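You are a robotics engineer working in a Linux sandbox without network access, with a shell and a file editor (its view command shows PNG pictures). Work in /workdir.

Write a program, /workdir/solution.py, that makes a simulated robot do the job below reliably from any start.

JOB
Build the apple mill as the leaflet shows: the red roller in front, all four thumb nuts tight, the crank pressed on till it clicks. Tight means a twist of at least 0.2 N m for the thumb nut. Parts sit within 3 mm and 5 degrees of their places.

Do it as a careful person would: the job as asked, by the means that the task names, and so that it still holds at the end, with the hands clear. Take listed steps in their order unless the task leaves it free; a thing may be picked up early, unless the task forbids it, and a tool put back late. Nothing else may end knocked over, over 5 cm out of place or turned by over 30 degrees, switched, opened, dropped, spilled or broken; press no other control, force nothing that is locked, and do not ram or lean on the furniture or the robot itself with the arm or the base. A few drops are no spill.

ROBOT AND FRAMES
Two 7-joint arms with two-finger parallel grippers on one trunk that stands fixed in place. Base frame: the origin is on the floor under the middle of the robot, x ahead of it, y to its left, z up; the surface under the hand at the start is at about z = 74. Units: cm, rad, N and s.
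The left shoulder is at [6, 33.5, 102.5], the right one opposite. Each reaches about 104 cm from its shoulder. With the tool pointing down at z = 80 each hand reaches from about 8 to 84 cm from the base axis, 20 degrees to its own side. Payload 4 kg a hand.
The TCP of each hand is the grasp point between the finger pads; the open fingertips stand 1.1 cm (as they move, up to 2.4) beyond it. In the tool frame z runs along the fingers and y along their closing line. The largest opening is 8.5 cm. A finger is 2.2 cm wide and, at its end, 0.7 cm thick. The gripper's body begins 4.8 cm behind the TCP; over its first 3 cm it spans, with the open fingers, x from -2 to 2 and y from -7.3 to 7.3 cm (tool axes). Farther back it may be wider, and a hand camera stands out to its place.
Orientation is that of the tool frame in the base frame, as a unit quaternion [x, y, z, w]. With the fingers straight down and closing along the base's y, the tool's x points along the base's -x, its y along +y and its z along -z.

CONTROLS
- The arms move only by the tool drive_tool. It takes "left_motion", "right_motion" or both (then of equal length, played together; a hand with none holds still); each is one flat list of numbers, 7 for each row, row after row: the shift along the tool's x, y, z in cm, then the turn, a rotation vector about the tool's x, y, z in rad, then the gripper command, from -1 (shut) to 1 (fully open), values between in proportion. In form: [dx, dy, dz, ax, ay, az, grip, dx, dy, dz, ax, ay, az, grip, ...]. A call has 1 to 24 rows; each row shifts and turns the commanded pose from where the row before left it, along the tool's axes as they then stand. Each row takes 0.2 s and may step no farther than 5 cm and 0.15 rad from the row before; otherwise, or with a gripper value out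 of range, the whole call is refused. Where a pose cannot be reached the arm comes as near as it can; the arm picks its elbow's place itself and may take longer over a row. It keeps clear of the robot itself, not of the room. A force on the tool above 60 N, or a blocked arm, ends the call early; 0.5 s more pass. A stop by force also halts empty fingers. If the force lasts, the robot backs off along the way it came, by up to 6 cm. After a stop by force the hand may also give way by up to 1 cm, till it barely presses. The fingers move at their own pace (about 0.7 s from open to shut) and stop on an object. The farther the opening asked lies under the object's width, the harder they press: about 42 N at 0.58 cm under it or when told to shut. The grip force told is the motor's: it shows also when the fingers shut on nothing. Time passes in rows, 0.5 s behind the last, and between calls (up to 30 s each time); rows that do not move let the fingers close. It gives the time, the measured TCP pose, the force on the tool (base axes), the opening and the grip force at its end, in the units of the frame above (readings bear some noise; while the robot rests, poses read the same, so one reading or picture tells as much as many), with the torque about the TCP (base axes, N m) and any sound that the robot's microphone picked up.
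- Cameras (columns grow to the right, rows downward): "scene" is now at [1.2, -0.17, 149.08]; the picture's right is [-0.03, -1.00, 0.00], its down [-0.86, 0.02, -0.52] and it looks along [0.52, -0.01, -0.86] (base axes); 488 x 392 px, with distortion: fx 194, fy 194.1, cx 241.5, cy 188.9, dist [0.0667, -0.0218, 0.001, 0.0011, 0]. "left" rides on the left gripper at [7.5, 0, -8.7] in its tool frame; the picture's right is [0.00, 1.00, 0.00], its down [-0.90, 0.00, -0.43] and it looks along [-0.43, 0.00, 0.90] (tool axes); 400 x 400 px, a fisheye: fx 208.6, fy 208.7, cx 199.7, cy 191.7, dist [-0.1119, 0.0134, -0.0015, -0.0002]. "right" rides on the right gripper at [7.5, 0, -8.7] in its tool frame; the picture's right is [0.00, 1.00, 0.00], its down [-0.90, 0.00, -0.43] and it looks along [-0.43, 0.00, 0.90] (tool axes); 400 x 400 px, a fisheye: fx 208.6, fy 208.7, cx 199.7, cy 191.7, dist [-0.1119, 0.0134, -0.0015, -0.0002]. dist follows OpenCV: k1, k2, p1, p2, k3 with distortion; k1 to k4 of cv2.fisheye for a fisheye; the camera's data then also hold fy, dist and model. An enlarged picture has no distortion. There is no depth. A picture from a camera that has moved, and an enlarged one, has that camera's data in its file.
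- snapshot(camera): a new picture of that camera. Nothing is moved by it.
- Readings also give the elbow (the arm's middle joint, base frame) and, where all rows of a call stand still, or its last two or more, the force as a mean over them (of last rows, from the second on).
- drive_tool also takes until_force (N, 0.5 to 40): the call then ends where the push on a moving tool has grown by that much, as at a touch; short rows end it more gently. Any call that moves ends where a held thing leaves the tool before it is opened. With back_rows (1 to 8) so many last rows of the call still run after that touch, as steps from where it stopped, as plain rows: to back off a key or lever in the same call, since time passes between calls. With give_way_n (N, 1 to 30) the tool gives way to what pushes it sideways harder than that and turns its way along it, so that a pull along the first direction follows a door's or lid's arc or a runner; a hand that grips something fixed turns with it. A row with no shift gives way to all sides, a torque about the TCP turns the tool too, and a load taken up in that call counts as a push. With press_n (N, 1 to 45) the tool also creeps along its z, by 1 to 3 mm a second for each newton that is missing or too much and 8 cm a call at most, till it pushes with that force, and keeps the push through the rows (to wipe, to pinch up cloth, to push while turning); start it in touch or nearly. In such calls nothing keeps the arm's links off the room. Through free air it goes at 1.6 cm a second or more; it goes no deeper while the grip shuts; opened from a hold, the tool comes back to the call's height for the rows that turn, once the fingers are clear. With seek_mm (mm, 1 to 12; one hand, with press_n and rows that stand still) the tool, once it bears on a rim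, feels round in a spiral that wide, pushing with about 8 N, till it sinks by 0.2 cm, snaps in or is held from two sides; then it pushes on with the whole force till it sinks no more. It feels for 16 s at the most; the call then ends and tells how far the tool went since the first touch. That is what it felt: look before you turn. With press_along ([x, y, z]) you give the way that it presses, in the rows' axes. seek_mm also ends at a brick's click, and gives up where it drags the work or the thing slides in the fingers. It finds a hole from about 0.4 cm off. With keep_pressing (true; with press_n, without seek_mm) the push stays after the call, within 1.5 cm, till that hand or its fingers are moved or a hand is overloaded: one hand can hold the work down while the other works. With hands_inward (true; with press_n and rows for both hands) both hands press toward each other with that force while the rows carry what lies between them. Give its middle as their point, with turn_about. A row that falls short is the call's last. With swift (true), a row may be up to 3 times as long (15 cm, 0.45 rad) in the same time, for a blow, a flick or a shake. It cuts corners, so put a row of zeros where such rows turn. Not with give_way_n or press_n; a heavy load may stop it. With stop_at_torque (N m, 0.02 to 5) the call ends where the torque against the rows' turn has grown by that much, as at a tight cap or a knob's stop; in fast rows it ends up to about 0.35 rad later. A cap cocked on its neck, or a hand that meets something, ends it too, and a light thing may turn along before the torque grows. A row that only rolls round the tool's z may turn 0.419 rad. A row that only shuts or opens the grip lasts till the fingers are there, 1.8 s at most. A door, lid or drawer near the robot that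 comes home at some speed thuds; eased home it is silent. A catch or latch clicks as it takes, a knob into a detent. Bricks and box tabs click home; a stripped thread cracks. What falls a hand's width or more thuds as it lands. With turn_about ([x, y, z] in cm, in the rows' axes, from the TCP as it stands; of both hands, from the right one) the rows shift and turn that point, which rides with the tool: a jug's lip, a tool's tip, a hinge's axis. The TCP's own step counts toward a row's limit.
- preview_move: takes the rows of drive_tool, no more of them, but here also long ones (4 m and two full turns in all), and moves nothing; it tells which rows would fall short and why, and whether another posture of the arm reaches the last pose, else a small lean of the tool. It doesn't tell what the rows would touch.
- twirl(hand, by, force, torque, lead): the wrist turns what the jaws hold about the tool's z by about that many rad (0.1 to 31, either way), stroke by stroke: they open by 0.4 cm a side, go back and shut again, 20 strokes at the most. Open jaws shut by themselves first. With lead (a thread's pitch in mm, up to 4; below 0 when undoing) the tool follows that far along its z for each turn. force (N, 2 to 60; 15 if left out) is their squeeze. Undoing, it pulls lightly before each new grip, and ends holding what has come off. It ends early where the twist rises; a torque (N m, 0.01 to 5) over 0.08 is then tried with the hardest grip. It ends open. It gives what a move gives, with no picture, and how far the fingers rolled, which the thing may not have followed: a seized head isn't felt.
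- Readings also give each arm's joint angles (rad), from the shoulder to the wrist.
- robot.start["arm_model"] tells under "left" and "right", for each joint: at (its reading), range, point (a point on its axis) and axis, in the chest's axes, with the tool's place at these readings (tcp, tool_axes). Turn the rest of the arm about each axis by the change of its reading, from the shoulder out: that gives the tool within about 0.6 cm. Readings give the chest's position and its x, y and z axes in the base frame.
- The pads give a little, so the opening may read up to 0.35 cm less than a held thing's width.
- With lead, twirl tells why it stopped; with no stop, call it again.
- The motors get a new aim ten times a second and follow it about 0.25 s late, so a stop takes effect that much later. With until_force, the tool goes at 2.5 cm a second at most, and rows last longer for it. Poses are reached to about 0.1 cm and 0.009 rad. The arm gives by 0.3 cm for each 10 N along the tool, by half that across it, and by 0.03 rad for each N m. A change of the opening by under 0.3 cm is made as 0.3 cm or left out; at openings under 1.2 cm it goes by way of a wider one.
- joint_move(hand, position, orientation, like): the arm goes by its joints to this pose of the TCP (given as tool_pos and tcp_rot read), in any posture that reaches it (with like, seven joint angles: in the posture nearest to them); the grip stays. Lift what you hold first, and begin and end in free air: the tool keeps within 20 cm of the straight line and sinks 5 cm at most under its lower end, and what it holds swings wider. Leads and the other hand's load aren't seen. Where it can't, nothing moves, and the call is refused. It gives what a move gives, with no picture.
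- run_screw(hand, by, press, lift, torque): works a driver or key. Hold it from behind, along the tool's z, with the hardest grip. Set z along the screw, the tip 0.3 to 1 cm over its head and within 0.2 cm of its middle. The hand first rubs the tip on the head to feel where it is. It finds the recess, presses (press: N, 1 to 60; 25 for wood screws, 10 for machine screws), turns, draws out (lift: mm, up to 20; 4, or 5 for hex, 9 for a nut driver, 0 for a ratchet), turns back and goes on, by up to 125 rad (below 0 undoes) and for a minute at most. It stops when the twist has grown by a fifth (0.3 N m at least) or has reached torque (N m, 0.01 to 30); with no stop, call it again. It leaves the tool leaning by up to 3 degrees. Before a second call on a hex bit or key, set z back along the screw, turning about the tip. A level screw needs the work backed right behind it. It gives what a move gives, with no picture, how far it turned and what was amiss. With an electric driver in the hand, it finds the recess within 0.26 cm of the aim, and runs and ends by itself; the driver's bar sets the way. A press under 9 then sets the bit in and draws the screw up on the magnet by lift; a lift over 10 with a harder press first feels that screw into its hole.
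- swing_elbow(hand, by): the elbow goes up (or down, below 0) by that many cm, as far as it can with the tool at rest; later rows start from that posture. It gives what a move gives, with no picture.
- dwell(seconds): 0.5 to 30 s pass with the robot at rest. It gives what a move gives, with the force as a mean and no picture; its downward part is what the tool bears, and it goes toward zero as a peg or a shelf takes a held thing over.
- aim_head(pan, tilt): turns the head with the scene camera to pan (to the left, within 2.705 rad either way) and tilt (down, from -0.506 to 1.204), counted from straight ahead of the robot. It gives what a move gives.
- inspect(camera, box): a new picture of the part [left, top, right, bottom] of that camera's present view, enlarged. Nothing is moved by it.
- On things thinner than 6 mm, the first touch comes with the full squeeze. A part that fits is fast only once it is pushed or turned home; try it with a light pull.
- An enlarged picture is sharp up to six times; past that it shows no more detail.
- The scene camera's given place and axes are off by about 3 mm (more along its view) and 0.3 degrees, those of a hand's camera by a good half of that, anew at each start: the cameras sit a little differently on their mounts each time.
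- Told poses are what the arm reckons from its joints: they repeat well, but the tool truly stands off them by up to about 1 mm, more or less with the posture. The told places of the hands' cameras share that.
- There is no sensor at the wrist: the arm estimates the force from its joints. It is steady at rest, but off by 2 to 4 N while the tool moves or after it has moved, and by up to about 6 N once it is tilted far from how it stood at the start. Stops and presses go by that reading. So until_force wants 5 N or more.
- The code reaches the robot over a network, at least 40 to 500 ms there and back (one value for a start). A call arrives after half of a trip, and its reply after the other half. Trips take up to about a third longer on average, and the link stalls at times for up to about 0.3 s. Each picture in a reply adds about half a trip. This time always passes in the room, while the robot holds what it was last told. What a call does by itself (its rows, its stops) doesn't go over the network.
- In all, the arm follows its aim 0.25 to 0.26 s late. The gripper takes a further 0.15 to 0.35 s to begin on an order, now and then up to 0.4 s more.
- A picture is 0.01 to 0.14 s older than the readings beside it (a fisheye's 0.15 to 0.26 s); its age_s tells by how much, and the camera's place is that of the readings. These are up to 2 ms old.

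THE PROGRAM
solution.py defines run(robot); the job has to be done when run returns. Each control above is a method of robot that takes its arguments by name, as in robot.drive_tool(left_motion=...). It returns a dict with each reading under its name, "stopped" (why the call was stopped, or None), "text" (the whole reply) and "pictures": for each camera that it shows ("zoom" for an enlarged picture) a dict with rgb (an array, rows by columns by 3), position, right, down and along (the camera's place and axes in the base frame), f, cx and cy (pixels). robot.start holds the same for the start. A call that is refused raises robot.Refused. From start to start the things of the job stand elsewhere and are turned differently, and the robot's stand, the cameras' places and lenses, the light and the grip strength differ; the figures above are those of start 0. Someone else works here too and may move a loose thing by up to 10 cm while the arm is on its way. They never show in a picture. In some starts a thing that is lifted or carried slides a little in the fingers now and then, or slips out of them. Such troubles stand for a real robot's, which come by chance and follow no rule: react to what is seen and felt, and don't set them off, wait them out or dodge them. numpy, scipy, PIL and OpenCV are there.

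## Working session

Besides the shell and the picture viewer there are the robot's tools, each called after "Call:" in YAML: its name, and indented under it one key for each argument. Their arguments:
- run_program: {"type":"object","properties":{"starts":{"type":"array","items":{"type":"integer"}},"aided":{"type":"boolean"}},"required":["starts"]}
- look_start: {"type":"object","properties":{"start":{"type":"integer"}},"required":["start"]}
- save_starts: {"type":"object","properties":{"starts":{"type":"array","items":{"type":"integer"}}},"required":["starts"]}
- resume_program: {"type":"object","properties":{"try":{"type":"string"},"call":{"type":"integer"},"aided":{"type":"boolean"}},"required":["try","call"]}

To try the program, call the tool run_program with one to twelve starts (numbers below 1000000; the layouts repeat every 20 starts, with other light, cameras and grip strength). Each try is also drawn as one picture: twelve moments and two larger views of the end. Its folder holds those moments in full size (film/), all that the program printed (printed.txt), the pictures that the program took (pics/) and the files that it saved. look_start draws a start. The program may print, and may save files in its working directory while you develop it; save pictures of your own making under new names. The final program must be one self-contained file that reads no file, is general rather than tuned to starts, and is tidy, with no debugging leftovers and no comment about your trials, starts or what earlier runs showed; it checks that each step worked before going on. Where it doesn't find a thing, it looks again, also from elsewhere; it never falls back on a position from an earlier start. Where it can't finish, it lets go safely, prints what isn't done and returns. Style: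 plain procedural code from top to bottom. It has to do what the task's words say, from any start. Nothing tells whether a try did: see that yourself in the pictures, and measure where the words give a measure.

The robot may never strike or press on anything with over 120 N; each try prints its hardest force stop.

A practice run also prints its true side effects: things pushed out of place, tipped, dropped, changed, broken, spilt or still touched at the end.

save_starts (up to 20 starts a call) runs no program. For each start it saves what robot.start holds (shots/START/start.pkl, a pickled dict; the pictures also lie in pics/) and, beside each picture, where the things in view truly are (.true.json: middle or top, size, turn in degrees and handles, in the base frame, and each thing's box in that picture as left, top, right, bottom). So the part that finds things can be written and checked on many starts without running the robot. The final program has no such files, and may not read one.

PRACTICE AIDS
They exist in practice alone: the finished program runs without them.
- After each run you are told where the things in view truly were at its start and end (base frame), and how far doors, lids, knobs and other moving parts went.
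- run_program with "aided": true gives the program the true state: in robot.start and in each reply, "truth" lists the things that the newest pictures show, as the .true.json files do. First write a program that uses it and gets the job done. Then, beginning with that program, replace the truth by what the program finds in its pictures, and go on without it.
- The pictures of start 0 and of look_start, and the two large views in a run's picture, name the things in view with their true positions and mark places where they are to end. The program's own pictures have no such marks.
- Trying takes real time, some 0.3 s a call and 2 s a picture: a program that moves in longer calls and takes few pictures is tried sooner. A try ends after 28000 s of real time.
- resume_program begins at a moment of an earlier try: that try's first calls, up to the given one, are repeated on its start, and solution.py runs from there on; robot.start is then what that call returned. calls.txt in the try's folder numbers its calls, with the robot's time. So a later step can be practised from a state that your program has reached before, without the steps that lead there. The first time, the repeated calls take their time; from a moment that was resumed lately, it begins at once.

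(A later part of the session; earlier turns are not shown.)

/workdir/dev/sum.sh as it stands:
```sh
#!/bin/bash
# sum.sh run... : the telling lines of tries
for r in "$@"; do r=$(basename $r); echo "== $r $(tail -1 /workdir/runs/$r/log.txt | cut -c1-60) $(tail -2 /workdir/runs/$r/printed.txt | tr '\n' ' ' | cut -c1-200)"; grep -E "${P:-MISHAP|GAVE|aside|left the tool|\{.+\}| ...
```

Call:
run_program:
  starts: [40,44,48,31,33,34,37,39,41,42,43,45]
  aided: true

```text
start 40: the program ran to its end; ended at 2011 s after 753 calls; force stops 0; side effects: none; picture: runs/029_start40/film.png
truly, at the start (base frame, cm): pulp pan middle [42.9, 48.1, 76.5], turned 82.0 degrees; bearing block middle [29.3, 6.8, 75.3], turned 75.0 degrees; bearing block middle [57.8, 21.9, 75.3], turned 111.0 degrees; bearing block middle [33.9, 18.7, 75.3], turned 157.0 degrees; bearing block middle [46.3, -10.2, 75.3], turned -137.0 degrees; drive roller middle [44.1, 24.1, 77.1], turned 180.0 degrees; idle roller middle [51.9, 25.5, 77.1], turned 0.0 degrees; clamp bar middle [35.1, 0.6, 75.0], turned -177.0 degrees; clamp bar middle [62.5, -20.5, 75.0], turned 86.0 degrees; apple hopper middle [47.2, -44.7, 78.8], turned -152.0 degrees; thumb nut middle [34.2, -11.1, 74.8], turned -112.0 degrees; thumb nut middle [31.8, -17.9, 74.8], turned -103.0 degrees; thumb nut middle [51.3, -16.1, 74.8], turned -105.0 degrees; thumb nut middle [28.5, -8.7, 74.8], turned -78.0 degrees; mill crank middle [44.7, -27.7, 75.1], turned -161.0 degrees; mill leaflet middle [73.5, 26.4, 87.3], turned -82.0 degrees
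truly, at the end (base frame, cm): pulp pan middle [46.8, 3.0, 77.3], turned -90.0 degrees; bearing block middle [51.6, -3.4, 85.0], turned 91.0 degrees; bearing block middle [51.6, 9.4, 85.0], turned 90.0 degrees; bearing block middle [46.4, -3.4, 85.0], turned -90.0 degrees; drive roller middle [46.4, 1.9, 85.6], turned 0.0 degrees; idle roller middle [51.6, 2.9, 85.6], turned 0.0 degrees; clamp bar middle [49.0, 9.4, 87.4], turned -90.0 degrees; clamp bar middle [49.0, -3.4, 87.4], turned 90.0 degrees; apple hopper middle [49.0, 3.1, 92.1], turned -91.0 degrees; thumb nut middle [42.8, -3.4, 88.2], turned 143.0 degrees; thumb nut middle [42.8, 9.4, 88.2], turned 141.0 degrees; thumb nut middle [55.2, -3.4, 88.2], turned -40.0 degrees; thumb nut middle [55.2, 9.4, 88.2], turned -6.0 degrees; mill crank middle [46.4, -8.9, 82.2], turned 0.0 degrees
Stopped: the arm found no way
Not done: crank
The left hand is not parked: the arm found no way

start 44: the program ran to its end; ended at 1689 s after 583 calls; force stops 0; side effects: none; picture: runs/029_start44/film.png
truly, at the start (base frame, cm): pulp pan middle [37.0, 48.1, 76.5], turned -134.0 degrees; bearing block middle [24.3, 14.6, 75.3], turned -83.0 degrees; bearing block middle [54.9, 14.6, 75.3], turned -20.0 degrees; bearing block middle [55.1, 20.9, 75.3], turned 173.0 degrees; bearing block middle [27.5, 2.8, 75.3], turned -174.0 degrees; drive roller middle [39.1, 19.1, 77.1], turned 180.0 degrees; idle roller middle [46.9, 20.5, 77.1], turned 0.0 degrees; clamp bar middle [45.9, -32.8, 75.0], turned -83.0 degrees; clamp bar middle [65.2, -16.0, 75.0], turned 106.0 degrees; apple hopper middle [49.0, -47.2, 78.8], turned 171.0 degrees; thumb nut middle [39.0, -26.0, 74.8], turned -111.0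 degrees; thumb nut middle [22.9, -9.4, 74.8], turned -75.0 degrees; thumb nut middle [30.9, -12.9, 74.8], turned -89.0 degrees; thumb nut middle [26.6, -20.3, 74.8], turned -104.0 degrees; mill crank middle [29.2, -39.7, 75.1], turned 64.0 degrees; mill leaflet middle [68.1, 14.7, 87.3], turned -90.0 degrees
truly, at the end (base frame, cm): pulp pan middle [41.8, -2.0, 77.3], turned -90.0 degrees; bearing block middle [41.4, -8.4, 85.0], turned -90.0 degrees; bearing block middle [46.6, -8.4, 85.0], turned -90.0 degrees; bearing block middle [46.6, 4.4, 85.0], turned 90.0 degrees; bearing block middle [41.4, 4.4, 85.0], turned -90.0 degrees; drive roller middle [41.5, -3.3, 85.6], turned 0.0 degrees; idle roller middle [46.5, -2.0, 85.6], turned 0.0 degrees; clamp bar middle [44.0, -8.3, 87.4], turned -90.0 degrees; clamp bar middle [44.0, 4.4, 87.4], turned 90.0 degrees; apple hopper middle [44.0, -1.9, 92.1], turned 90.0 degrees; thumb nut middle [50.2, -8.4, 88.2], turned 39.0 degrees; thumb nut middle [50.2, 4.4, 88.2], turned 3.0 degrees; thumb nut middle [37.8, -8.4, 88.2], turned 80.0 degrees; thumb nut middle [37.8, 4.4, 88.2], turned -43.0 degrees; mill crank middle [41.5, -14.1, 82.2], turned 1.0 degrees
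The apple mill is built.

start 48: the program ran to its end; ended at 1762 s after 593 calls; force stops 0; side effects: none; picture: runs/029_start48/film.png
truly, at the start (base frame, cm): pulp pan middle [54.2, 40.8, 76.5], turned 104.0 degrees; bearing block middle [34.8, -1.9, 75.3], turned 55.0 degrees; bearing block middle [41.3, 7.9, 75.3], turned -50.0 degrees; bearing block middle [43.0, 2.2, 75.3], turned -122.0 degrees; bearing block middle [33.9, 29.1, 75.3], turned -132.0 degrees; drive roller middle [49.1, 14.2, 77.1], turned -180.0 degrees; idle roller middle [56.9, 15.5, 77.1], turned 0.0 degrees; clamp bar middle [39.9, -11.8, 75.0], turned -144.0 degrees; clamp bar middle [68.3, -20.7, 75.0], turned -87.0 degrees; apple hopper middle [59.2, -36.2, 78.8], turned 108.0 degrees; thumb nut middle [34.6, -21.6, 74.8], turned -89.0 degrees; thumb nut middle [38.1, -26.9, 74.8], turned 28.0 degrees; thumb nut middle [49.3, -23.3, 74.8], turned -104.0 degrees; thumb nut middle [43.8, -28.0, 74.8], turned -85.0 degrees; mill crank middle [41.6, -36.5, 75.1], turned -157.0 degrees
truly, at the end (base frame, cm): pulp pan middle [51.9, -7.0, 77.3], turned -90.0 degrees; bearing block middle [56.6, -13.3, 85.0], turned 90.0 degrees; bearing block middle [56.6, -0.6, 85.0], turned -90.0 degrees; bearing block middle [51.4, -13.4, 85.0], turned -90.0 degrees; bearing block middle [51.4, -0.6, 85.0], turned 90.0 degrees; drive roller middle [51.4, -8.3, 85.6], turned 0.0 degrees; idle roller middle [56.6, -6.9, 85.6], turned 0.0 degrees; clamp bar middle [54.0, -13.3, 87.4], turned -90.0 degrees; clamp bar middle [54.0, -0.7, 87.4], turned -90.0 degrees; apple hopper middle [54.0, -6.9, 92.1], turned 89.0 degrees; thumb nut middle [47.8, -0.6, 88.2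], turned -16.0 degrees; thumb nut middle [60.2, -13.4, 88.2], turned 180.0 degrees; thumb nut middle [47.8, -13.4, 88.2], turned -28.0 degrees; thumb nut middle [60.2, -0.6, 88.2], turned -6.0 degrees; mill crank middle [51.4, -19.1, 82.2], turned 176.0 degrees
The apple mill is built.

start 31: the program ran to its end; ended at 2034 s after 689 calls; force stops 0; side effects: none; picture: runs/029_start31/film.png
truly, at the start (base frame, cm): pulp pan middle [44.7, 49.3, 76.5], turned 179.0 degrees; bearing block middle [31.8, -6.4, 75.3], turned 25.0 degrees; bearing block middle [23.4, 6.4, 75.3], turned -89.0 degrees; bearing block middle [55.2, 27.8, 75.3], turned 33.0 degrees; bearing block middle [52.6, 35.9, 75.3], turned 56.0 degrees; drive roller middle [39.1, 24.1, 77.1], turned 180.0 degrees; idle roller middle [46.9, 25.5, 77.1], turned 0.0 degrees; clamp bar middle [54.4, -12.9, 75.0], turned -87.0 degrees; clamp bar middle [54.0, -18.6, 75.0], turned -79.0 degrees; apple hopper middle [48.4, -34.4, 78.8], turned -25.0 degrees; thumb nut middle [22.5, 0.0, 74.8], turned -161.0 degrees; thumb nut middle [24.8, -9.4, 74.8], turned -103.0 degrees; thumb nut middle [40.0, -13.7, 74.8], turned -93.0 degrees; thumb nut middle [35.6, -15.5, 74.8], turned -98.0 degrees; mill crank middle [31.0, -25.2, 75.1], turned -172.0 degrees; mill leaflet middle [69.1, 25.3, 87.3], turned -93.0 degrees
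truly, at the end (base frame, cm): pulp pan middle [41.8, 2.9, 77.3], turned -90.0 degrees; bearing block middle [41.4, 9.4, 85.0], turned 90.0 degrees; bearing block middle [46.6, -3.4, 85.0], turned -90.0 degrees; bearing block middle [41.4, -3.4, 85.0], turned -90.0 degrees; bearing block middle [46.6, 9.4, 85.0], turned 90.0 degrees; drive roller middle [41.5, 1.6, 85.6], turned 0.0 degrees; idle roller middle [46.7, 3.0, 85.6], turned 0.0 degrees; clamp bar middle [44.0, -3.4, 87.4], turned -90.0 degrees; clamp bar middle [43.9, 9.3, 87.4], turned -90.0 degrees; apple hopper middle [44.0, 3.1, 92.1], turned -91.0 degrees; thumb nut middle [37.8, -3.4, 88.2], turned -177.0 degrees; thumb nut middle [37.8, 9.4, 88.2], turned -39.0 degrees; thumb nut middle [50.2, -3.4, 88.2], turned -35.0 degrees; mill crank middle [41.5, -9.1, 82.2], turned 2.0 degrees
The apple mill is built.

start 33: the program ran to its end; ended at 1692 s after 599 calls; force stops 0; side effects: none; picture: runs/029_start33/film.png
truly, at the start (base frame, cm): pulp pan middle [44.0, 38.3, 76.5], turned 99.0 degrees; bearing block middle [31.9, -13.8, 75.3], turned 126.0 degrees; bearing block middle [58.6, 9.7, 75.3], turned -86.0 degrees; bearing block middle [37.1, 11.9, 75.3], turned -97.0 degrees; bearing block middle [35.5, -5.4, 75.3], turned -85.0 degrees; drive roller middle [44.1, 14.2, 77.1], turned -180.0 degrees; idle roller middle [51.9, 15.5, 77.1], turned 0.0 degrees; clamp bar middle [58.4, -22.1, 75.0], turned -96.0 degrees; clamp bar middle [52.7, -30.1, 75.0], turned -90.0 degrees; apple hopper middle [59.8, -43.6, 78.8], turned -45.0 degrees; thumb nut middle [30.3, -18.6, 74.8], turned -108.0 degrees; thumb nut middle [31.9, -32.7, 74.8], turned -141.0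 degrees; thumb nut middle [39.7, -22.0, 74.8], turned -103.0 degrees; thumb nut middle [38.9, -31.7, 74.8], turned -10.0 degrees; mill crank middle [33.4, -42.5, 77.0], turned -88.0 degrees; mill leaflet middle [74.5, 18.5, 87.3], turned -89.0 degrees
truly, at the end (base frame, cm): pulp pan middle [46.8, -6.9, 77.3], turned -89.0 degrees; bearing block middle [46.5, -13.4, 85.0], turned 90.0 degrees; bearing block middle [51.6, -0.6, 85.0], turned -90.0 degrees; bearing block middle [46.5, -0.6, 85.0], turned -90.0 degrees; bearing block middle [51.6, -13.4, 85.0], turned -91.0 degrees; drive roller middle [46.5, -8.4, 85.6], turned 0.0 degrees; idle roller middle [51.6, -7.1, 85.6], turned 0.0 degrees; clamp bar middle [49.1, -13.4, 87.4], turned -90.0 degrees; clamp bar middle [49.0, -0.6, 87.4], turned -90.0 degrees; apple hopper middle [49.1, -6.9, 92.1], turned -91.0 degrees; thumb nut middle [42.8, -13.4, 88.2], turned 39.0 degrees; thumb nut middle [55.2, -13.4, 88.2], turned -79.0 degrees; thumb nut middle [55.2, -0.6, 88.2], turned 164.0 degrees; thumb nut middle [42.8, -0.6, 88.2], turned 151.0 degrees; mill crank middle [46.5, -19.1, 82.2], turned 5.0 degrees
The apple mill is built.

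start 34: the program ran to its end; ended at 1686 s after 567 calls; force stops 0; side effects: none; picture: runs/029_start34/film.png
truly, at the start (base frame, cm): pulp pan middle [49.3, 31.1, 76.5], turned 2.0 degrees; bearing block middle [27.1, 9.9, 75.3], turned -157.0 degrees; bearing block middle [31.4, 6.2, 75.3], turned -172.0 degrees; bearing block middle [25.0, -8.9, 75.3], turned 106.0 degrees; bearing block middle [32.5, 13.3, 75.3], turned 135.0 degrees; drive roller middle [39.1, 9.2, 77.1], turned -180.0 degrees; idle roller middle [46.9, 10.5, 77.1], turned 0.0 degrees; clamp bar middle [51.1, -25.8, 75.0], turned -90.0 degrees; clamp bar middle [52.7, -34.0, 75.0], turned -84.0 degrees; apple hopper middle [59.2, -47.8, 78.8], turned -21.0 degrees; thumb nut middle [39.1, -33.0, 74.8], turned -100.0 degrees; thumb nut middle [36.7, -40.0, 74.8], turned -39.0 degrees; thumb nut middle [38.7, -25.7, 74.8], turned 99.0 degrees; thumb nut middle [30.0, -21.2, 74.8], turned -126.0 degrees; mill crank middle [36.4, -49.9, 75.1], turned -157.0 degrees; mill leaflet middle [69.7, 3.9, 87.3], turned -87.0 degrees
truly, at the end (base frame, cm): pulp pan middle [41.9, -11.9, 77.3], turned -90.0 degrees; bearing block middle [41.5, -5.6, 85.0], turned -90.0 degrees; bearing block middle [46.7, -18.3, 85.0], turned -90.0 degrees; bearing block middle [46.6, -5.5, 85.0], turned 91.0 degrees; bearing block middle [41.5, -18.4, 85.0], turned 90.0 degrees; drive roller middle [41.5, -13.3, 85.6], turned 0.0 degrees; idle roller middle [46.6, -12.1, 85.6], turned 1.0 degrees; clamp bar middle [44.0, -18.4, 87.4], turned -90.0 degrees; clamp bar middle [44.0, -5.6, 87.4], turned -90.0 degrees; apple hopper middle [44.0, -11.9, 92.1], turned -91.0 degrees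; thumb nut middle [37.8, -18.4, 88.2], turned -19.0 degrees; thumb nut middle [37.8, -5.6, 88.2], turned 113.0 degrees; thumb nut middle [50.2, -5.6, 88.2], turned 136.0 degrees; mill crank middle [41.5, -24.1, 82.2], turned -179.0 degrees; nutrient tin middle [39.0, 81.0, 74.9], turned -98.0 degrees
The apple mill is built.

start 37: the program ran to its end; ended at 2453 s after 1055 calls; force stops 0; side effects: none; picture: runs/029_start37/film.png
truly, at the start (base frame, cm): pulp pan middle [46.3, 46.2, 76.5], turned -125.0 degrees; bearing block middle [37.3, 27.4, 75.3], turned -28.0 degrees; bearing block middle [34.4, 0.9, 75.3], turned 8.0 degrees; bearing block middle [58.3, 18.3, 75.3], turned 20.0 degrees; bearing block middle [33.8, 11.0, 75.3], turned 138.0 degrees; drive roller middle [44.1, 24.1, 77.1], turned 180.0 degrees; idle roller middle [51.9, 25.5, 77.1], turned 0.0 degrees; clamp bar middle [59.0, -10.8, 75.0], turned -75.0 degrees; clamp bar middle [51.0, -20.1, 75.0], turned -78.0 degrees; apple hopper middle [55.0, -35.0, 78.8], turned 119.0 degrees; thumb nut middle [33.2, -4.4, 74.8], turned -101.0 degrees; thumb nut middle [28.0, -19.9, 74.8], turned -80.0 degrees; thumb nut middle [36.0, -10.4, 74.8], turned -105.0 degrees; thumb nut middle [38.1, -15.2, 74.8], turned -83.0 degrees; mill crank middle [35.4, -39.6, 75.1], turned 166.0 degrees; mill leaflet middle [74.7, 19.5, 87.3], turned -97.0 degrees
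truly, at the end (base frame, cm): pulp pan middle [46.8, 3.0, 77.3], turned -90.0 degrees; bearing block middle [46.4, 9.4, 85.0], turned -90.0 degrees; bearing block middle [46.4, -3.4, 85.0], turned 90.0 degrees; bearing block middle [51.6, 9.4, 85.0], turned 91.0 degrees; bearing block middle [51.6, -3.4, 85.0], turned 90.0 degrees; drive roller middle [46.4, 1.5, 85.6], turned 0.0 degrees; idle roller middle [51.6, 3.0, 85.6], turned 0.0 degrees; clamp bar middle [49.1, -3.5, 87.4], turned -90.0 degrees; clamp bar middle [49.0, 9.3, 87.4], turned -90.0 degrees; apple hopper middle [49.1, 2.8, 92.1], turned 90.0 degrees; thumb nut middle [55.2, 9.4, 88.2], turned 62.0 degrees; thumb nut middle [55.2, -3.4, 88.2], turned 168.0 degrees; thumb nut middle [42.8, -3.4, 88.2], turned 63.0 degrees; thumb nut middle [42.8, 9.4, 88.2], turned 159.0 degrees; mill crank middle [45.6, -9.7, 77.5], turned -81.0 degrees
Stopped: no crank is in sight
Not done: crank

start 39: the program ran to its end; ended at 1647 s after 567 calls; force stops 0; side effects: none; picture: runs/029_start39/film.png
truly, at the start (base frame, cm): pulp pan middle [44.4, 50.7, 76.5], turned -153.0 degrees; bearing block middle [33.3, 28.2, 75.3], turned 27.0 degrees; bearing block middle [32.3, 34.0, 75.3], turned 53.0 degrees; bearing block middle [59.0, 20.2, 75.3], turned -109.0 degrees; bearing block middle [62.2, -4.5, 75.3], turned -117.0 degrees; drive roller middle [44.1, 24.1, 77.1], turned 180.0 degrees; idle roller middle [51.9, 25.5, 77.1], turned 0.0 degrees; clamp bar middle [62.4, -10.5, 75.0], turned -80.0 degrees; clamp bar middle [59.7, -18.3, 75.0], turned -88.0 degrees; apple hopper middle [63.8, -30.0, 78.8], turned -84.0 degrees; thumb nut middle [30.3, -11.9, 74.8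], turned -149.0 degrees; thumb nut middle [33.2, -5.1, 74.8], turned -59.0 degrees; thumb nut middle [47.3, -17.9, 74.8], turned -110.0 degrees; thumb nut middle [32.5, -17.9, 74.8], turned -61.0 degrees; mill crank middle [48.6, -33.3, 77.0], turned -82.0 degrees; mill leaflet middle [73.6, 25.6, 87.3], turned -91.0 degrees
truly, at the end (base frame, cm): pulp pan middle [46.8, 3.0, 77.3], turned -90.0 degrees; bearing block middle [46.4, 9.4, 85.0], turned 90.0 degrees; bearing block middle [51.6, -3.4, 85.0], turned -90.0 degrees; bearing block middle [51.6, 9.4, 85.0], turned -90.0 degrees; bearing block middle [46.4, -3.4, 85.0], turned -90.0 degrees; drive roller middle [46.5, 1.6, 85.6], turned 0.0 degrees; idle roller middle [51.5, 2.9, 85.6], turned 0.0 degrees; clamp bar middle [48.9, -3.5, 87.4], turned -90.0 degrees; clamp bar middle [49.0, 9.4, 87.4], turned -90.0 degrees; apple hopper middle [49.0, 3.0, 92.1], turned -92.0 degrees; thumb nut middle [42.8, -3.4, 88.2], turned 102.0 degrees; thumb nut middle [55.2, 9.4, 88.2], turned -64.0 degrees; thumb nut middle [55.2, -3.4, 88.2], turned 45.0 degrees; thumb nut middle [42.8, 9.4, 88.2], turned 5.0 degrees; mill crank middle [46.4, -9.1, 82.2], turned 179.0 degrees
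The apple mill is built.

start 41: the program ran to its end; ended at 1966 s after 633 calls; force stops 0; side effects: none; picture: runs/029_start41/film.png
truly, at the start (base frame, cm): pulp pan middle [41.1, 37.7, 76.5], turned -156.0 degrees; bearing block middle [47.2, 4.4, 75.3], turned 123.0 degrees; bearing block middle [26.1, -4.1, 75.3], turned -102.0 degrees; bearing block middle [32.6, -15.7, 75.3], turned 112.0 degrees; bearing block middle [27.6, 17.9, 75.3], turned 65.0 degrees; drive roller middle [39.1, 14.2, 77.1], turned -180.0 degrees; idle roller middle [46.9, 15.5, 77.1], turned 0.0 degrees; clamp bar middle [60.7, -13.5, 75.0], turned -158.0 degrees; clamp bar middle [45.6, -24.7, 75.0], turned -87.0 degrees; apple hopper middle [56.4, -41.2, 78.8], turned -2.0 degrees; thumb nut middle [40.7, -30.4, 74.8], turned -79.0 degrees; thumb nut middle [26.4, -27.3, 74.8], turned -60.0 degrees; thumb nut middle [31.1, -20.8, 74.8], turned -56.0 degrees; thumb nut middle [33.2, -30.8, 74.8], turned 119.0 degrees; mill crank middle [40.0, -43.8, 75.1], turned -53.0 degrees; mill leaflet middle [65.3, 17.9, 87.3], turned -91.0 degrees
truly, at the end (base frame, cm): pulp pan middle [41.8, -7.0, 77.3], turned -90.0 degrees; bearing block middle [41.4, -13.4, 85.0], turned 90.0 degrees; bearing block middle [46.6, -0.6, 85.0], turned -90.0 degrees; bearing block middle [41.4, -0.6, 85.0], turned 90.0 degrees; bearing block middle [46.7, -13.4, 85.0], turned 90.0 degrees; drive roller middle [41.5, -8.4, 85.6], turned 0.0 degrees; idle roller middle [46.6, -7.0, 85.6], turned 0.0 degrees; clamp bar middle [44.0, -13.3, 87.4], turned -90.0 degrees; clamp bar middle [43.9, -0.6, 87.4], turned -90.0 degrees; apple hopper middle [43.9, -7.0, 92.1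], turned -90.0 degrees; thumb nut middle [50.2, -0.6, 88.2], turned -4.0 degrees; thumb nut middle [37.8, -0.6, 88.2], turned 85.0 degrees; thumb nut middle [37.8, -13.4, 88.2], turned 131.0 degrees; thumb nut middle [50.2, -13.4, 88.2], turned -93.0 degrees; mill crank middle [41.5, -19.2, 82.2], turned 180.0 degrees
The apple mill is built.

start 42: the program ran to its end; ended at 1824 s after 583 calls; force stops 0; side effects: none; picture: runs/029_start42/film.png
truly, at the start (base frame, cm): pulp pan middle [42.8, 39.3, 76.5], turned -75.0 degrees; bearing block middle [53.2, 9.9, 75.3], turned -57.0 degrees; bearing block middle [26.4, 1.6, 75.3], turned 125.0 degrees; bearing block middle [52.4, 28.0, 75.3], turned 122.0 degrees; bearing block middle [27.7, 7.7, 75.3], turned 140.0 degrees; drive roller middle [39.1, 14.2, 77.1], turned -180.0 degrees; idle roller middle [46.9, 15.5, 77.1], turned 0.0 degrees; clamp bar middle [53.5, -21.8, 75.0], turned -87.0 degrees; clamp bar middle [48.9, -38.5, 75.0], turned -25.0 degrees; apple hopper middle [67.9, -40.8, 78.8], turned 141.0 degrees; thumb nut middle [40.2, -26.4, 74.8], turned -119.0 degrees; thumb nut middle [28.6, -25.6, 74.8], turned -117.0 degrees; thumb nut middle [46.4, -28.2, 74.8], turned -85.0 degrees; thumb nut middle [34.9, -24.1, 74.8], turned -107.0 degrees; mill crank middle [32.5, -36.4, 75.1], turned -35.0 degrees; mill leaflet middle [69.6, 4.0, 87.3], turned -92.0 degrees
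truly, at the end (base frame, cm): pulp pan middle [41.8, -7.1, 77.3], turned -90.0 degrees; bearing block middle [46.6, -13.4, 85.0], turned -90.0 degrees; bearing block middle [46.6, -0.6, 85.0], turned 90.0 degrees; bearing block middle [41.5, -13.3, 85.0], turned 90.0 degrees; bearing block middle [41.4, -0.6, 85.0], turned 90.0 degrees; drive roller middle [41.5, -8.4, 85.6], turned 0.0 degrees; idle roller middle [46.7, -7.1, 85.6], turned 0.0 degrees; clamp bar middle [44.0, -13.4, 87.4], turned -90.0 degrees; clamp bar middle [44.1, -0.6, 87.4], turned -90.0 degrees; apple hopper middle [44.0, -6.9, 92.1], turned 89.0 degrees; thumb nut middle [37.8, -13.4, 88.2], turned 138.0 degrees; thumb nut middle [50.2, -13.4, 88.2], turned -43.0 degrees; thumb nut middle [50.2, -0.6, 88.2], turned 82.0 degrees; thumb nut middle [37.8, -0.6, 88.2], turned -49.0 degrees; mill crank middle [41.4, -19.1, 82.2], turned 179.0 degrees
The apple mill is built.

start 43: the program ran to its end; ended at 1686 s after 576 calls; force stops 0; side effects: none; picture: runs/029_start43/film.png
truly, at the start (base frame, cm): pulp pan middle [43.1, 35.7, 76.5], turned 157.0 degrees; bearing block middle [28.5, 11.9, 75.3], turned 134.0 degrees; bearing block middle [28.3, 24.1, 75.3], turned -135.0 degrees; bearing block middle [33.5, 15.0, 75.3], turned -107.0 degrees; bearing block middle [32.1, 28.7, 75.3], turned -77.0 degrees; drive roller middle [39.1, 9.2, 77.1], turned -180.0 degrees; idle roller middle [46.9, 10.5, 77.1], turned 0.0 degrees; clamp bar middle [49.6, -28.5, 75.0], turned -87.0 degrees; clamp bar middle [54.8, -18.0, 75.0], turned -7.0 degrees; apple hopper middle [53.8, -44.1, 78.8], turned 51.0 degrees; thumb nut middle [26.1, -27.7, 74.8], turned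 -93.0 degrees; thumb nut middle [32.7, -40.4, 74.8], turned -119.0 degrees; thumb nut middle [28.0, -18.5, 74.8], turned -65.0 degrees; thumb nut middle [36.7, -29.8, 74.8], turned -68.0 degrees; mill crank middle [30.8, -54.0, 75.1], turned 72.0 degrees; mill leaflet middle [64.9, 12.6, 87.3], turned -90.0 degrees
truly, at the end (base frame, cm): pulp pan middle [41.8, -12.1, 77.3], turned -90.0 degrees; bearing block middle [46.7, -18.4, 85.0], turned 90.0 degrees; bearing block middle [41.4, -5.6, 85.0], turned -90.0 degrees; bearing block middle [46.6, -5.6, 85.0], turned -90.0 degrees; bearing block middle [41.5, -18.4, 85.0], turned -90.0 degrees; drive roller middle [41.5, -13.3, 85.6], turned 0.0 degrees; idle roller middle [46.7, -12.0, 85.6], turned 0.0 degrees; clamp bar middle [44.0, -5.6, 87.4], turned -90.0 degrees; clamp bar middle [44.0, -18.4, 87.4], turned -90.0 degrees; apple hopper middle [44.1, -11.9, 92.1], turned 90.0 degrees; thumb nut middle [37.8, -18.4, 88.2], turned 49.0 degrees; thumb nut middle [50.2, -18.4, 88.2], turned 16.0 degrees; thumb nut middle [50.2, -5.6, 88.2], turned -168.0 degrees; thumb nut middle [37.8, -5.6, 88.2], turned 93.0 degrees; mill crank middle [41.4, -24.0, 82.2], turned 179.0 degrees; nutrient tin middle [39.0, 81.0, 74.9], turned -98.0 degrees
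The apple mill is built.

start 45: the program ran to its end; ended at 856 s after 303 calls; force stops 0; side effects: none; picture: runs/029_start45/film.png
truly, at the start (base frame, cm): pulp pan middle [49.3, 36.9, 76.5], turned -158.0 degrees; bearing block middle [30.7, 29.9, 75.3], turned 22.0 degrees; bearing block middle [33.0, 9.9, 75.3], turned -86.0 degrees; bearing block middle [60.4, -2.0, 75.3], turned -149.0 degrees; bearing block middle [59.7, -20.0, 75.3], turned 67.0 degrees; drive roller middle [44.1, 9.2, 77.1], turned -180.0 degrees; idle roller middle [51.9, 10.5, 77.1], turned 0.0 degrees; clamp bar middle [32.9, -4.9, 75.0], turned -15.0 degrees; clamp bar middle [61.7, -31.0, 75.0], turned 78.0 degrees; apple hopper middle [60.7, -49.5, 78.8], turned -5.0 degrees; thumb nut middle [30.8, -25.3, 74.8], turned 53.0 degrees; thumb nut middle [37.1, -38.7, 74.8], turned -93.0 degrees; thumb nut middle [47.8, -32.2, 74.8], turned -72.0 degrees; thumb nut middle [45.1, -39.1, 74.8], turned -83.0 degrees; mill crank middle [37.2, -57.0, 75.1], turned -161.0 degrees; mill leaflet middle [75.5, 10.4, 87.3], turned -87.0 degrees
truly, at the end (base frame, cm): pulp pan middle [46.8, -11.9, 77.3], turned -90.0 degrees; bearing block middle [51.6, -18.3, 85.0], turned -90.0 degrees; bearing block middle [51.6, -5.6, 85.0], turned -90.0 degrees; bearing block middle [45.0, -0.4, 75.2], turned -113.0 degrees; bearing block middle [46.4, -5.5, 85.0], turned 90.0 degrees; drive roller middle [44.0, 9.2, 77.1], turned 180.0 degrees; idle roller middle [51.9, 10.5, 77.1], turned 0.0 degrees; clamp bar middle [32.9, -4.9, 75.0], turned -15.0 degrees; clamp bar middle [61.7, -31.0, 75.0], turned 78.0 degrees; apple hopper middle [60.7, -49.5, 78.8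], turned -5.0 degrees; thumb nut middle [30.8, -25.3, 74.8], turned 53.0 degrees; thumb nut middle [37.1, -38.7, 74.8], turned -93.0 degrees; thumb nut middle [47.8, -32.2, 74.8], turned -72.0 degrees; thumb nut middle [45.1, -39.1, 74.8], turned -83.0 degrees; mill crank middle [37.2, -57.0, 75.1], turned -161.0 degrees
Stopped: there is no way to grip the block
Not done: block, white roller, red roller, bar, bar, nut, nut, nut, nut, hopper, crank
```

```bash
cd /workdir && N=22 W=170 P="MISHAP|GAVE|FINAL|heard: [^s]" dev/sum.sh runs/029_start*
```

```text
== 029_start31 [688|2034] FINAL 15 pan [-0.  -0.1 -0. ] y-90 t0; red roller The apple mill is built. 
[91|180] MISHAP the fingers did not close on the pan as meant
[98|194] MISHAP the pan is not where it was
[168|328]     drive_tool | heard: thud / stopped in row 10 (left hand): the held thing left the tool; the commanded pose is now the measured one
[168|328] MISHAP the block slipped out of the fingers
[295|587] MISHAP the block slipped out of the fingers
[384|749] MISHAP the bar slipped out of the fingers
[688|2034] FINAL 15 pan [-0.  -0.1 -0. ] y-90 t0; red roller [ 0.1  -0.05 -0.  ] y0 t90; bar [-0.1 -0.1  0. ] y-90 t0; crank [ 0.1 -0.1  0. ] y2 t90
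== 029_start33 [598|1692] FINAL 15 pan [-0.   0.1 -0. ] y-89 t0; red roller The apple mill is built. 
[243|395] MISHAP the white roller does not sit in its place
[598|1692] FINAL 15 pan [-0.   0.1 -0. ] y-89 t0; red roller [ 0.1  -0.05 -0.  ] y0 t90; hopper [ 0.1  0.1 -0. ] y-91 t0; crank [ 0.1 -0.1  0. ] y5 t90
== 029_start34 [566|1685] FINAL 16 pan [ 0.1  0.1 -0. ] y-90 t0; block [0.1 The apple mill is built. 
[566|1685] FINAL 16 pan [ 0.1  0.1 -0. ] y-90 t0; block [0.1 0.1 0. ] y-90 t0; red roller [ 0.1   0.05 -0.  ] y0 t90; crank [ 0.1 -0.1  0. ] y-179 t90
== 029_start37 [1054|2453] FINAL 15 pan [-0.  0. -0.] y-90 t0; red roller [ Stopped: no crank is in sight Not done: crank 
[525|1634]     drive_tool | heard: thud / stopped in row 8 (right hand): the held thing left the tool; the commanded pose is now the measured one
[525|1634] MISHAP the crank slipped out of the fingers
[550|1676] MISHAP the crank is not where it was
[582|1728] MISHAP the crank is not where it was
[616|1784] MISHAP the crank is not where it was
[655|1838] MISHAP the crank is not where it was
[684|1888] MISHAP the crank is not where it was
[720|1948] MISHAP the crank is not where it was
[754|2005] MISHAP the crank is not where it was
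[784|2051] MISHAP the crank is not where it was
[907|2233] MISHAP the crank is not where it was
[1052|2447] GAVE UP crank no crank is in sight
[1054|2453] FINAL 15 pan [-0.  0. -0.] y-90 t0; red roller [-0.   -0.15 -0.  ] y0 t90; bar [ 0.1 -0.1  0. ] y-90 t0; hopper [ 0.1 -0.2 -0. ] y90 t0; crank [-0.8 -0.7 -4.7
== 029_start39 [566|1647] FINAL 15 pan [-0.  0. -0.] y-90 t0; red roller [  The apple mill is built. 
[566|1647] FINAL 15 pan [-0.  0. -0.] y-90 t0; red roller [ 0.1  -0.05 -0.  ] y0 t90; white roller [-0.1 -0.1 -0. ] y0 t90; bar [-0.1 -0.1  0. ] y-90 t0; crank [-0.  -0.1
== 029_start40 [752|2011] FINAL 15 pan [-0.  0. -0.] y-90 t0; red roller [- Not done: crank The left hand is not parked: the arm found no way 
[176|300] MISHAP the block slipped out of the fingers
[224|406] MISHAP the arm found no way
[233|457] MISHAP the arm found no way
[269|532]     drive_tool | heard: thud / stopped in row 5 (left hand): the held thing left the tool; the commanded pose is now the measured one
[269|532] MISHAP the block slipped out of the fingers
[650|1856] MISHAP the crank slipped out of the fingers
[713|1968] MISHAP the arm found no way
[716|1971] MISHAP the arm found no way
[719|1975] MISHAP the arm found no way
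[722|1978] MISHAP the arm found no way
[725|1981] MISHAP the arm found no way
[728|1984] MISHAP the arm found no way
[731|1988] MISHAP the arm found no way
[734|1991] MISHAP the arm found no way
[737|1994] MISHAP the arm found no way
[740|1998] MISHAP the arm found no way
[743|2001] MISHAP the arm found no way
[746|2004] MISHAP the arm found no way
[749|2008] MISHAP the arm found no way
[749|2008] GAVE UP crank the arm found no way
[752|2011] FINAL 15 pan [-0.  0. -0.] y-90 t0; red roller [-0.    0.25 -0.  ] y0 t90; crank [-0.   0.1  0. ] y0 t90
== 029_start41 [632|1966] FINAL 15 pan [-0.  0. -0.] y-90 t0; red roller [  The apple mill is built. 
[219|450] MISHAP the block slipped out of the fingers
[537|1768] MISHAP the hopper slipped out of the fingers
[632|1966] FINAL 15 pan [-0.  0. -0.] y-90 t0; red roller [ 0.1  -0.05 -0.  ] y0 t90; crank [ 0.1 -0.2  0. ] y180 t90
== 029_start42 [582|1824] FINAL 15 pan [-0.  -0.1 -0. ] y-90 t0; block [0.1 The apple mill is built. 
[582|1824] FINAL 15 pan [-0.  -0.1 -0. ] y-90 t0; block [0.1 0.1 0. ] y90 t0; red roller [ 0.1  -0.05 -0.  ] y0 t90; white roller [ 0.1 -0.1 -0. ] y0 t90; crank [-0.  -0.
== 029_start43 [575|1686] FINAL 16 pan [-0.  -0.1 -0. ] y-90 t0; red roller The apple mill is built. 
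[575|1686] FINAL 16 pan [-0.  -0.1 -0. ] y-90 t0; red roller [ 0.1   0.05 -0.  ] y0 t90; hopper [ 0.1  0.1 -0. ] y90 t0; crank [-0.  0.  0.] y179 t90
== 029_start44 [582|1688] FINAL 15 pan [-0.  0. -0.] y-90 t0; red roller [  The apple mill is built. 
[273|453] MISHAP the fingers did not close on the bar as meant
[281|468] MISHAP the bar is not where it was
[582|1688] FINAL 15 pan [-0.  0. -0.] y-90 t0; red roller [ 0.1   0.05 -0.  ] y0 t90; crank [ 0.1 -0.1  0. ] y1 t90
== 029_start45 [302|855] FINAL 15 pan [-0.   0.1 -0. ] y-90 t0; block [-1.4 Stopped: there is no way to grip the block Not done: block, white roller, red roller, bar, bar, nut, nut, nut, nut, hopper, crank 
[239|454]     drive_tool | heard: thud / stopped in row 6 (left hand): the held thing left the tool; the commanded pose is now the measured one
[239|454] MISHAP the block slipped out of the fingers
[245|463] MISHAP there is no way to grip the block
[249|476] MISHAP there is no way to grip the block
[253|508] MISHAP there is no way to grip the block
[257|542] MISHAP there is no way to grip the block
[261|576] MISHAP there is no way to grip the block
[265|610] MISHAP there is no way to grip the block
[269|644] MISHAP there is no way to grip the block
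[273|677] MISHAP there is no way to grip the block
[277|710] MISHAP there is no way to grip the block
[281|743] MISHAP there is no way to grip the block
[285|776] MISHAP there is no way to grip the block
[289|809] MISHAP there is no way to grip the block
[293|822] MISHAP there is no way to grip the block
[297|836] MISHAP there is no way to grip the block
[297|836] GAVE UP block there is no way to grip the block
[302|855] FINAL 15 pan [-0.   0.1 -0. ] y-90 t0; block [-1.4  5.2 -9.8] y-113 t90; red roller [-2.4  22.55 -8.5 ] y180 t90; white roller [ 0.3 22.5 -8.5] y0 t90; bar [-16
== 029_start48 [592|1761] FINAL 15 pan [ 0.1  0.  -0. ] y-90 t0; red roller The apple mill is built. 
[145|263] MISHAP the fingers did not close on the block as meant
[153|281] MISHAP the block is not where it was
[592|1761] FINAL 15 pan [ 0.1  0.  -0. ] y-90 t0; red roller [-0.    0.05 -0.  ] y0 t90; crank [-0.  -0.1  0. ] y176 t90
```

```bash
cd /workdir && grep -n "" runs/029_start37/log.txt | awk -F'[][|]' '$2>=505 && $2<=600' | cut -c1-200; ls runs/029_start37 | tail -50
```

```text
302:[505|1597]     joint_move | q [-0.38  0.63 -0.07  1.92 -0.08  0.76  1.83]
303:[507|1601]     joint_move | q [-0.76  1.15 -0.05  1.36 -0.62  1.52  2.68]
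304:[509|1605]     drive_tool | stopped in row 11 (right hand): TOUCH
305:[511|1608] plan crank right  [ -0.68  -3.04   0.    29.58 110.4  110.4 ] 5.0 -2.8
306:[514|1616]     joint_move | q [-0.05  0.97  0.24  1.12 -0.07  1.57  0.26]
307:[517|1618] look crank [0.57 0.57 0.17 0.16] [-0.29 -0.04 -0.12  0.01 -0.01 -0.93]
308:[520|1626] gripped 2.6 2.6 [-0.01 -0.   -0.03 -0.   -0.13  0.03]
309:[523|1628]    wide 0.68 0.68 [-0.03  0.01 -0.01 -0.15 -1.06  0.53]
310:[525|1634]     drive_tool | heard: thud / stopped in row 8 (right hand): the held thing left the tool; the commanded pose is now the measured one
311:[525|1634] MISHAP the crank slipped out of the fingers
312:[527|1639]     joint_move | q [ 0.15  0.29 -0.06  1.69 -0.36  1.11  1.51]
313:[533|1649]     joint_move | q [-0.81  0.07  0.21  1.55 -0.02  1.52  1.72]
314:[542|1657]     joint_move | q [ 0.04 -0.1  -0.11  2.14 -0.29  0.84  0.79]
315:[545|1659] found crank 0.41 [ 45.16  -4.62  74.05 -72.34  64.28 -64.28]
316:[545|1659] plan crank right aside [  6.9   -5.29   0.   -90.     0.    -0.  ] 4.3 -4.1
317:[550|1676] look crank [0.11] [-0.28 -0.74 -0.11 -0.   -0.    4.77]
318:[550|1676] MISHAP the crank is not where it was
319:[558|1692]     joint_move | q [ 0.11  0.12  1.28  1.57 -0.12  1.53  1.87]
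320:[567|1700]     joint_move | q [-0.07 -0.23  0.03  2.   -0.12  1.28  0.87]
321:[569|1704]     joint_move | q [ 0.79  0.2  -0.1   1.81  0.08  0.79 -0.14]
322:[576|1711] found crank 0.44 [ 44.99  -3.9   74.05 -72.8   63.49 -63.49]
323:[576|1711] plan crank right aside [  7.36  -5.23   0.   -89.44 -11.78  11.78] 4.3 -3.9
324:[579|1726]     joint_move | q [ 0.28  0.52  0.01  1.84 -0.38  0.79 -1.44]
325:[582|1728] look crank [0.06] [-1.    0.25 -0.11 -0.   -0.    9.19]
326:[582|1728] MISHAP the crank is not where it was
327:[585|1734]     joint_move | q [ 0.77  0.58  0.04  1.22  0.23  1.58 -2.33]
328:[591|1746]     joint_move | q [ 0.11  0.12  1.27  1.57 -0.12  1.53  1.86]
329:[592|1748]     joint_move | q [-0.3   0.08  0.78  1.56 -0.06  1.53  1.77]
330:[593|1750]     joint_move | q [-0.71  0.07  0.31  1.55 -0.03  1.52  1.72]
331:[594|1752]     joint_move | q [-0.99  0.08  0.01  1.54 -0.    1.52  1.7 ]
907_lookcrank.jpg
907_lookcrank.pkl
911_over.jpg
911_over.pkl
928_over.jpg
928_over.pkl
933_over.jpg
933_over.pkl
937_over.jpg
937_over.pkl
941_over.jpg
941_over.pkl
947_over.jpg
947_over.pkl
951_over.jpg
951_over.pkl
956_over.jpg
956_over.pkl
968_over.jpg
968_over.pkl
972_over.jpg
972_over.pkl
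976_over.jpg
976_over.pkl
981_over.jpg
981_over.pkl
999_over.jpg
999_over.pkl
calls.txt
cp_079_ready.bin
cp_110_pan.bin
cp_134_block.bin
cp_158_block.bin
cp_183_block.bin
cp_206_block.bin
cp_230_whiteroller.bin
cp_253_redroller.bin
cp_283_bar.bin
cp_305_bar.bin
cp_348_nut.bin
cp_385_nut.bin
cp_423_nut.bin
cp_464_nut.bin
cp_493_hopper.bin
film
film.png
log.txt
pics
printed.txt
solution.py
```

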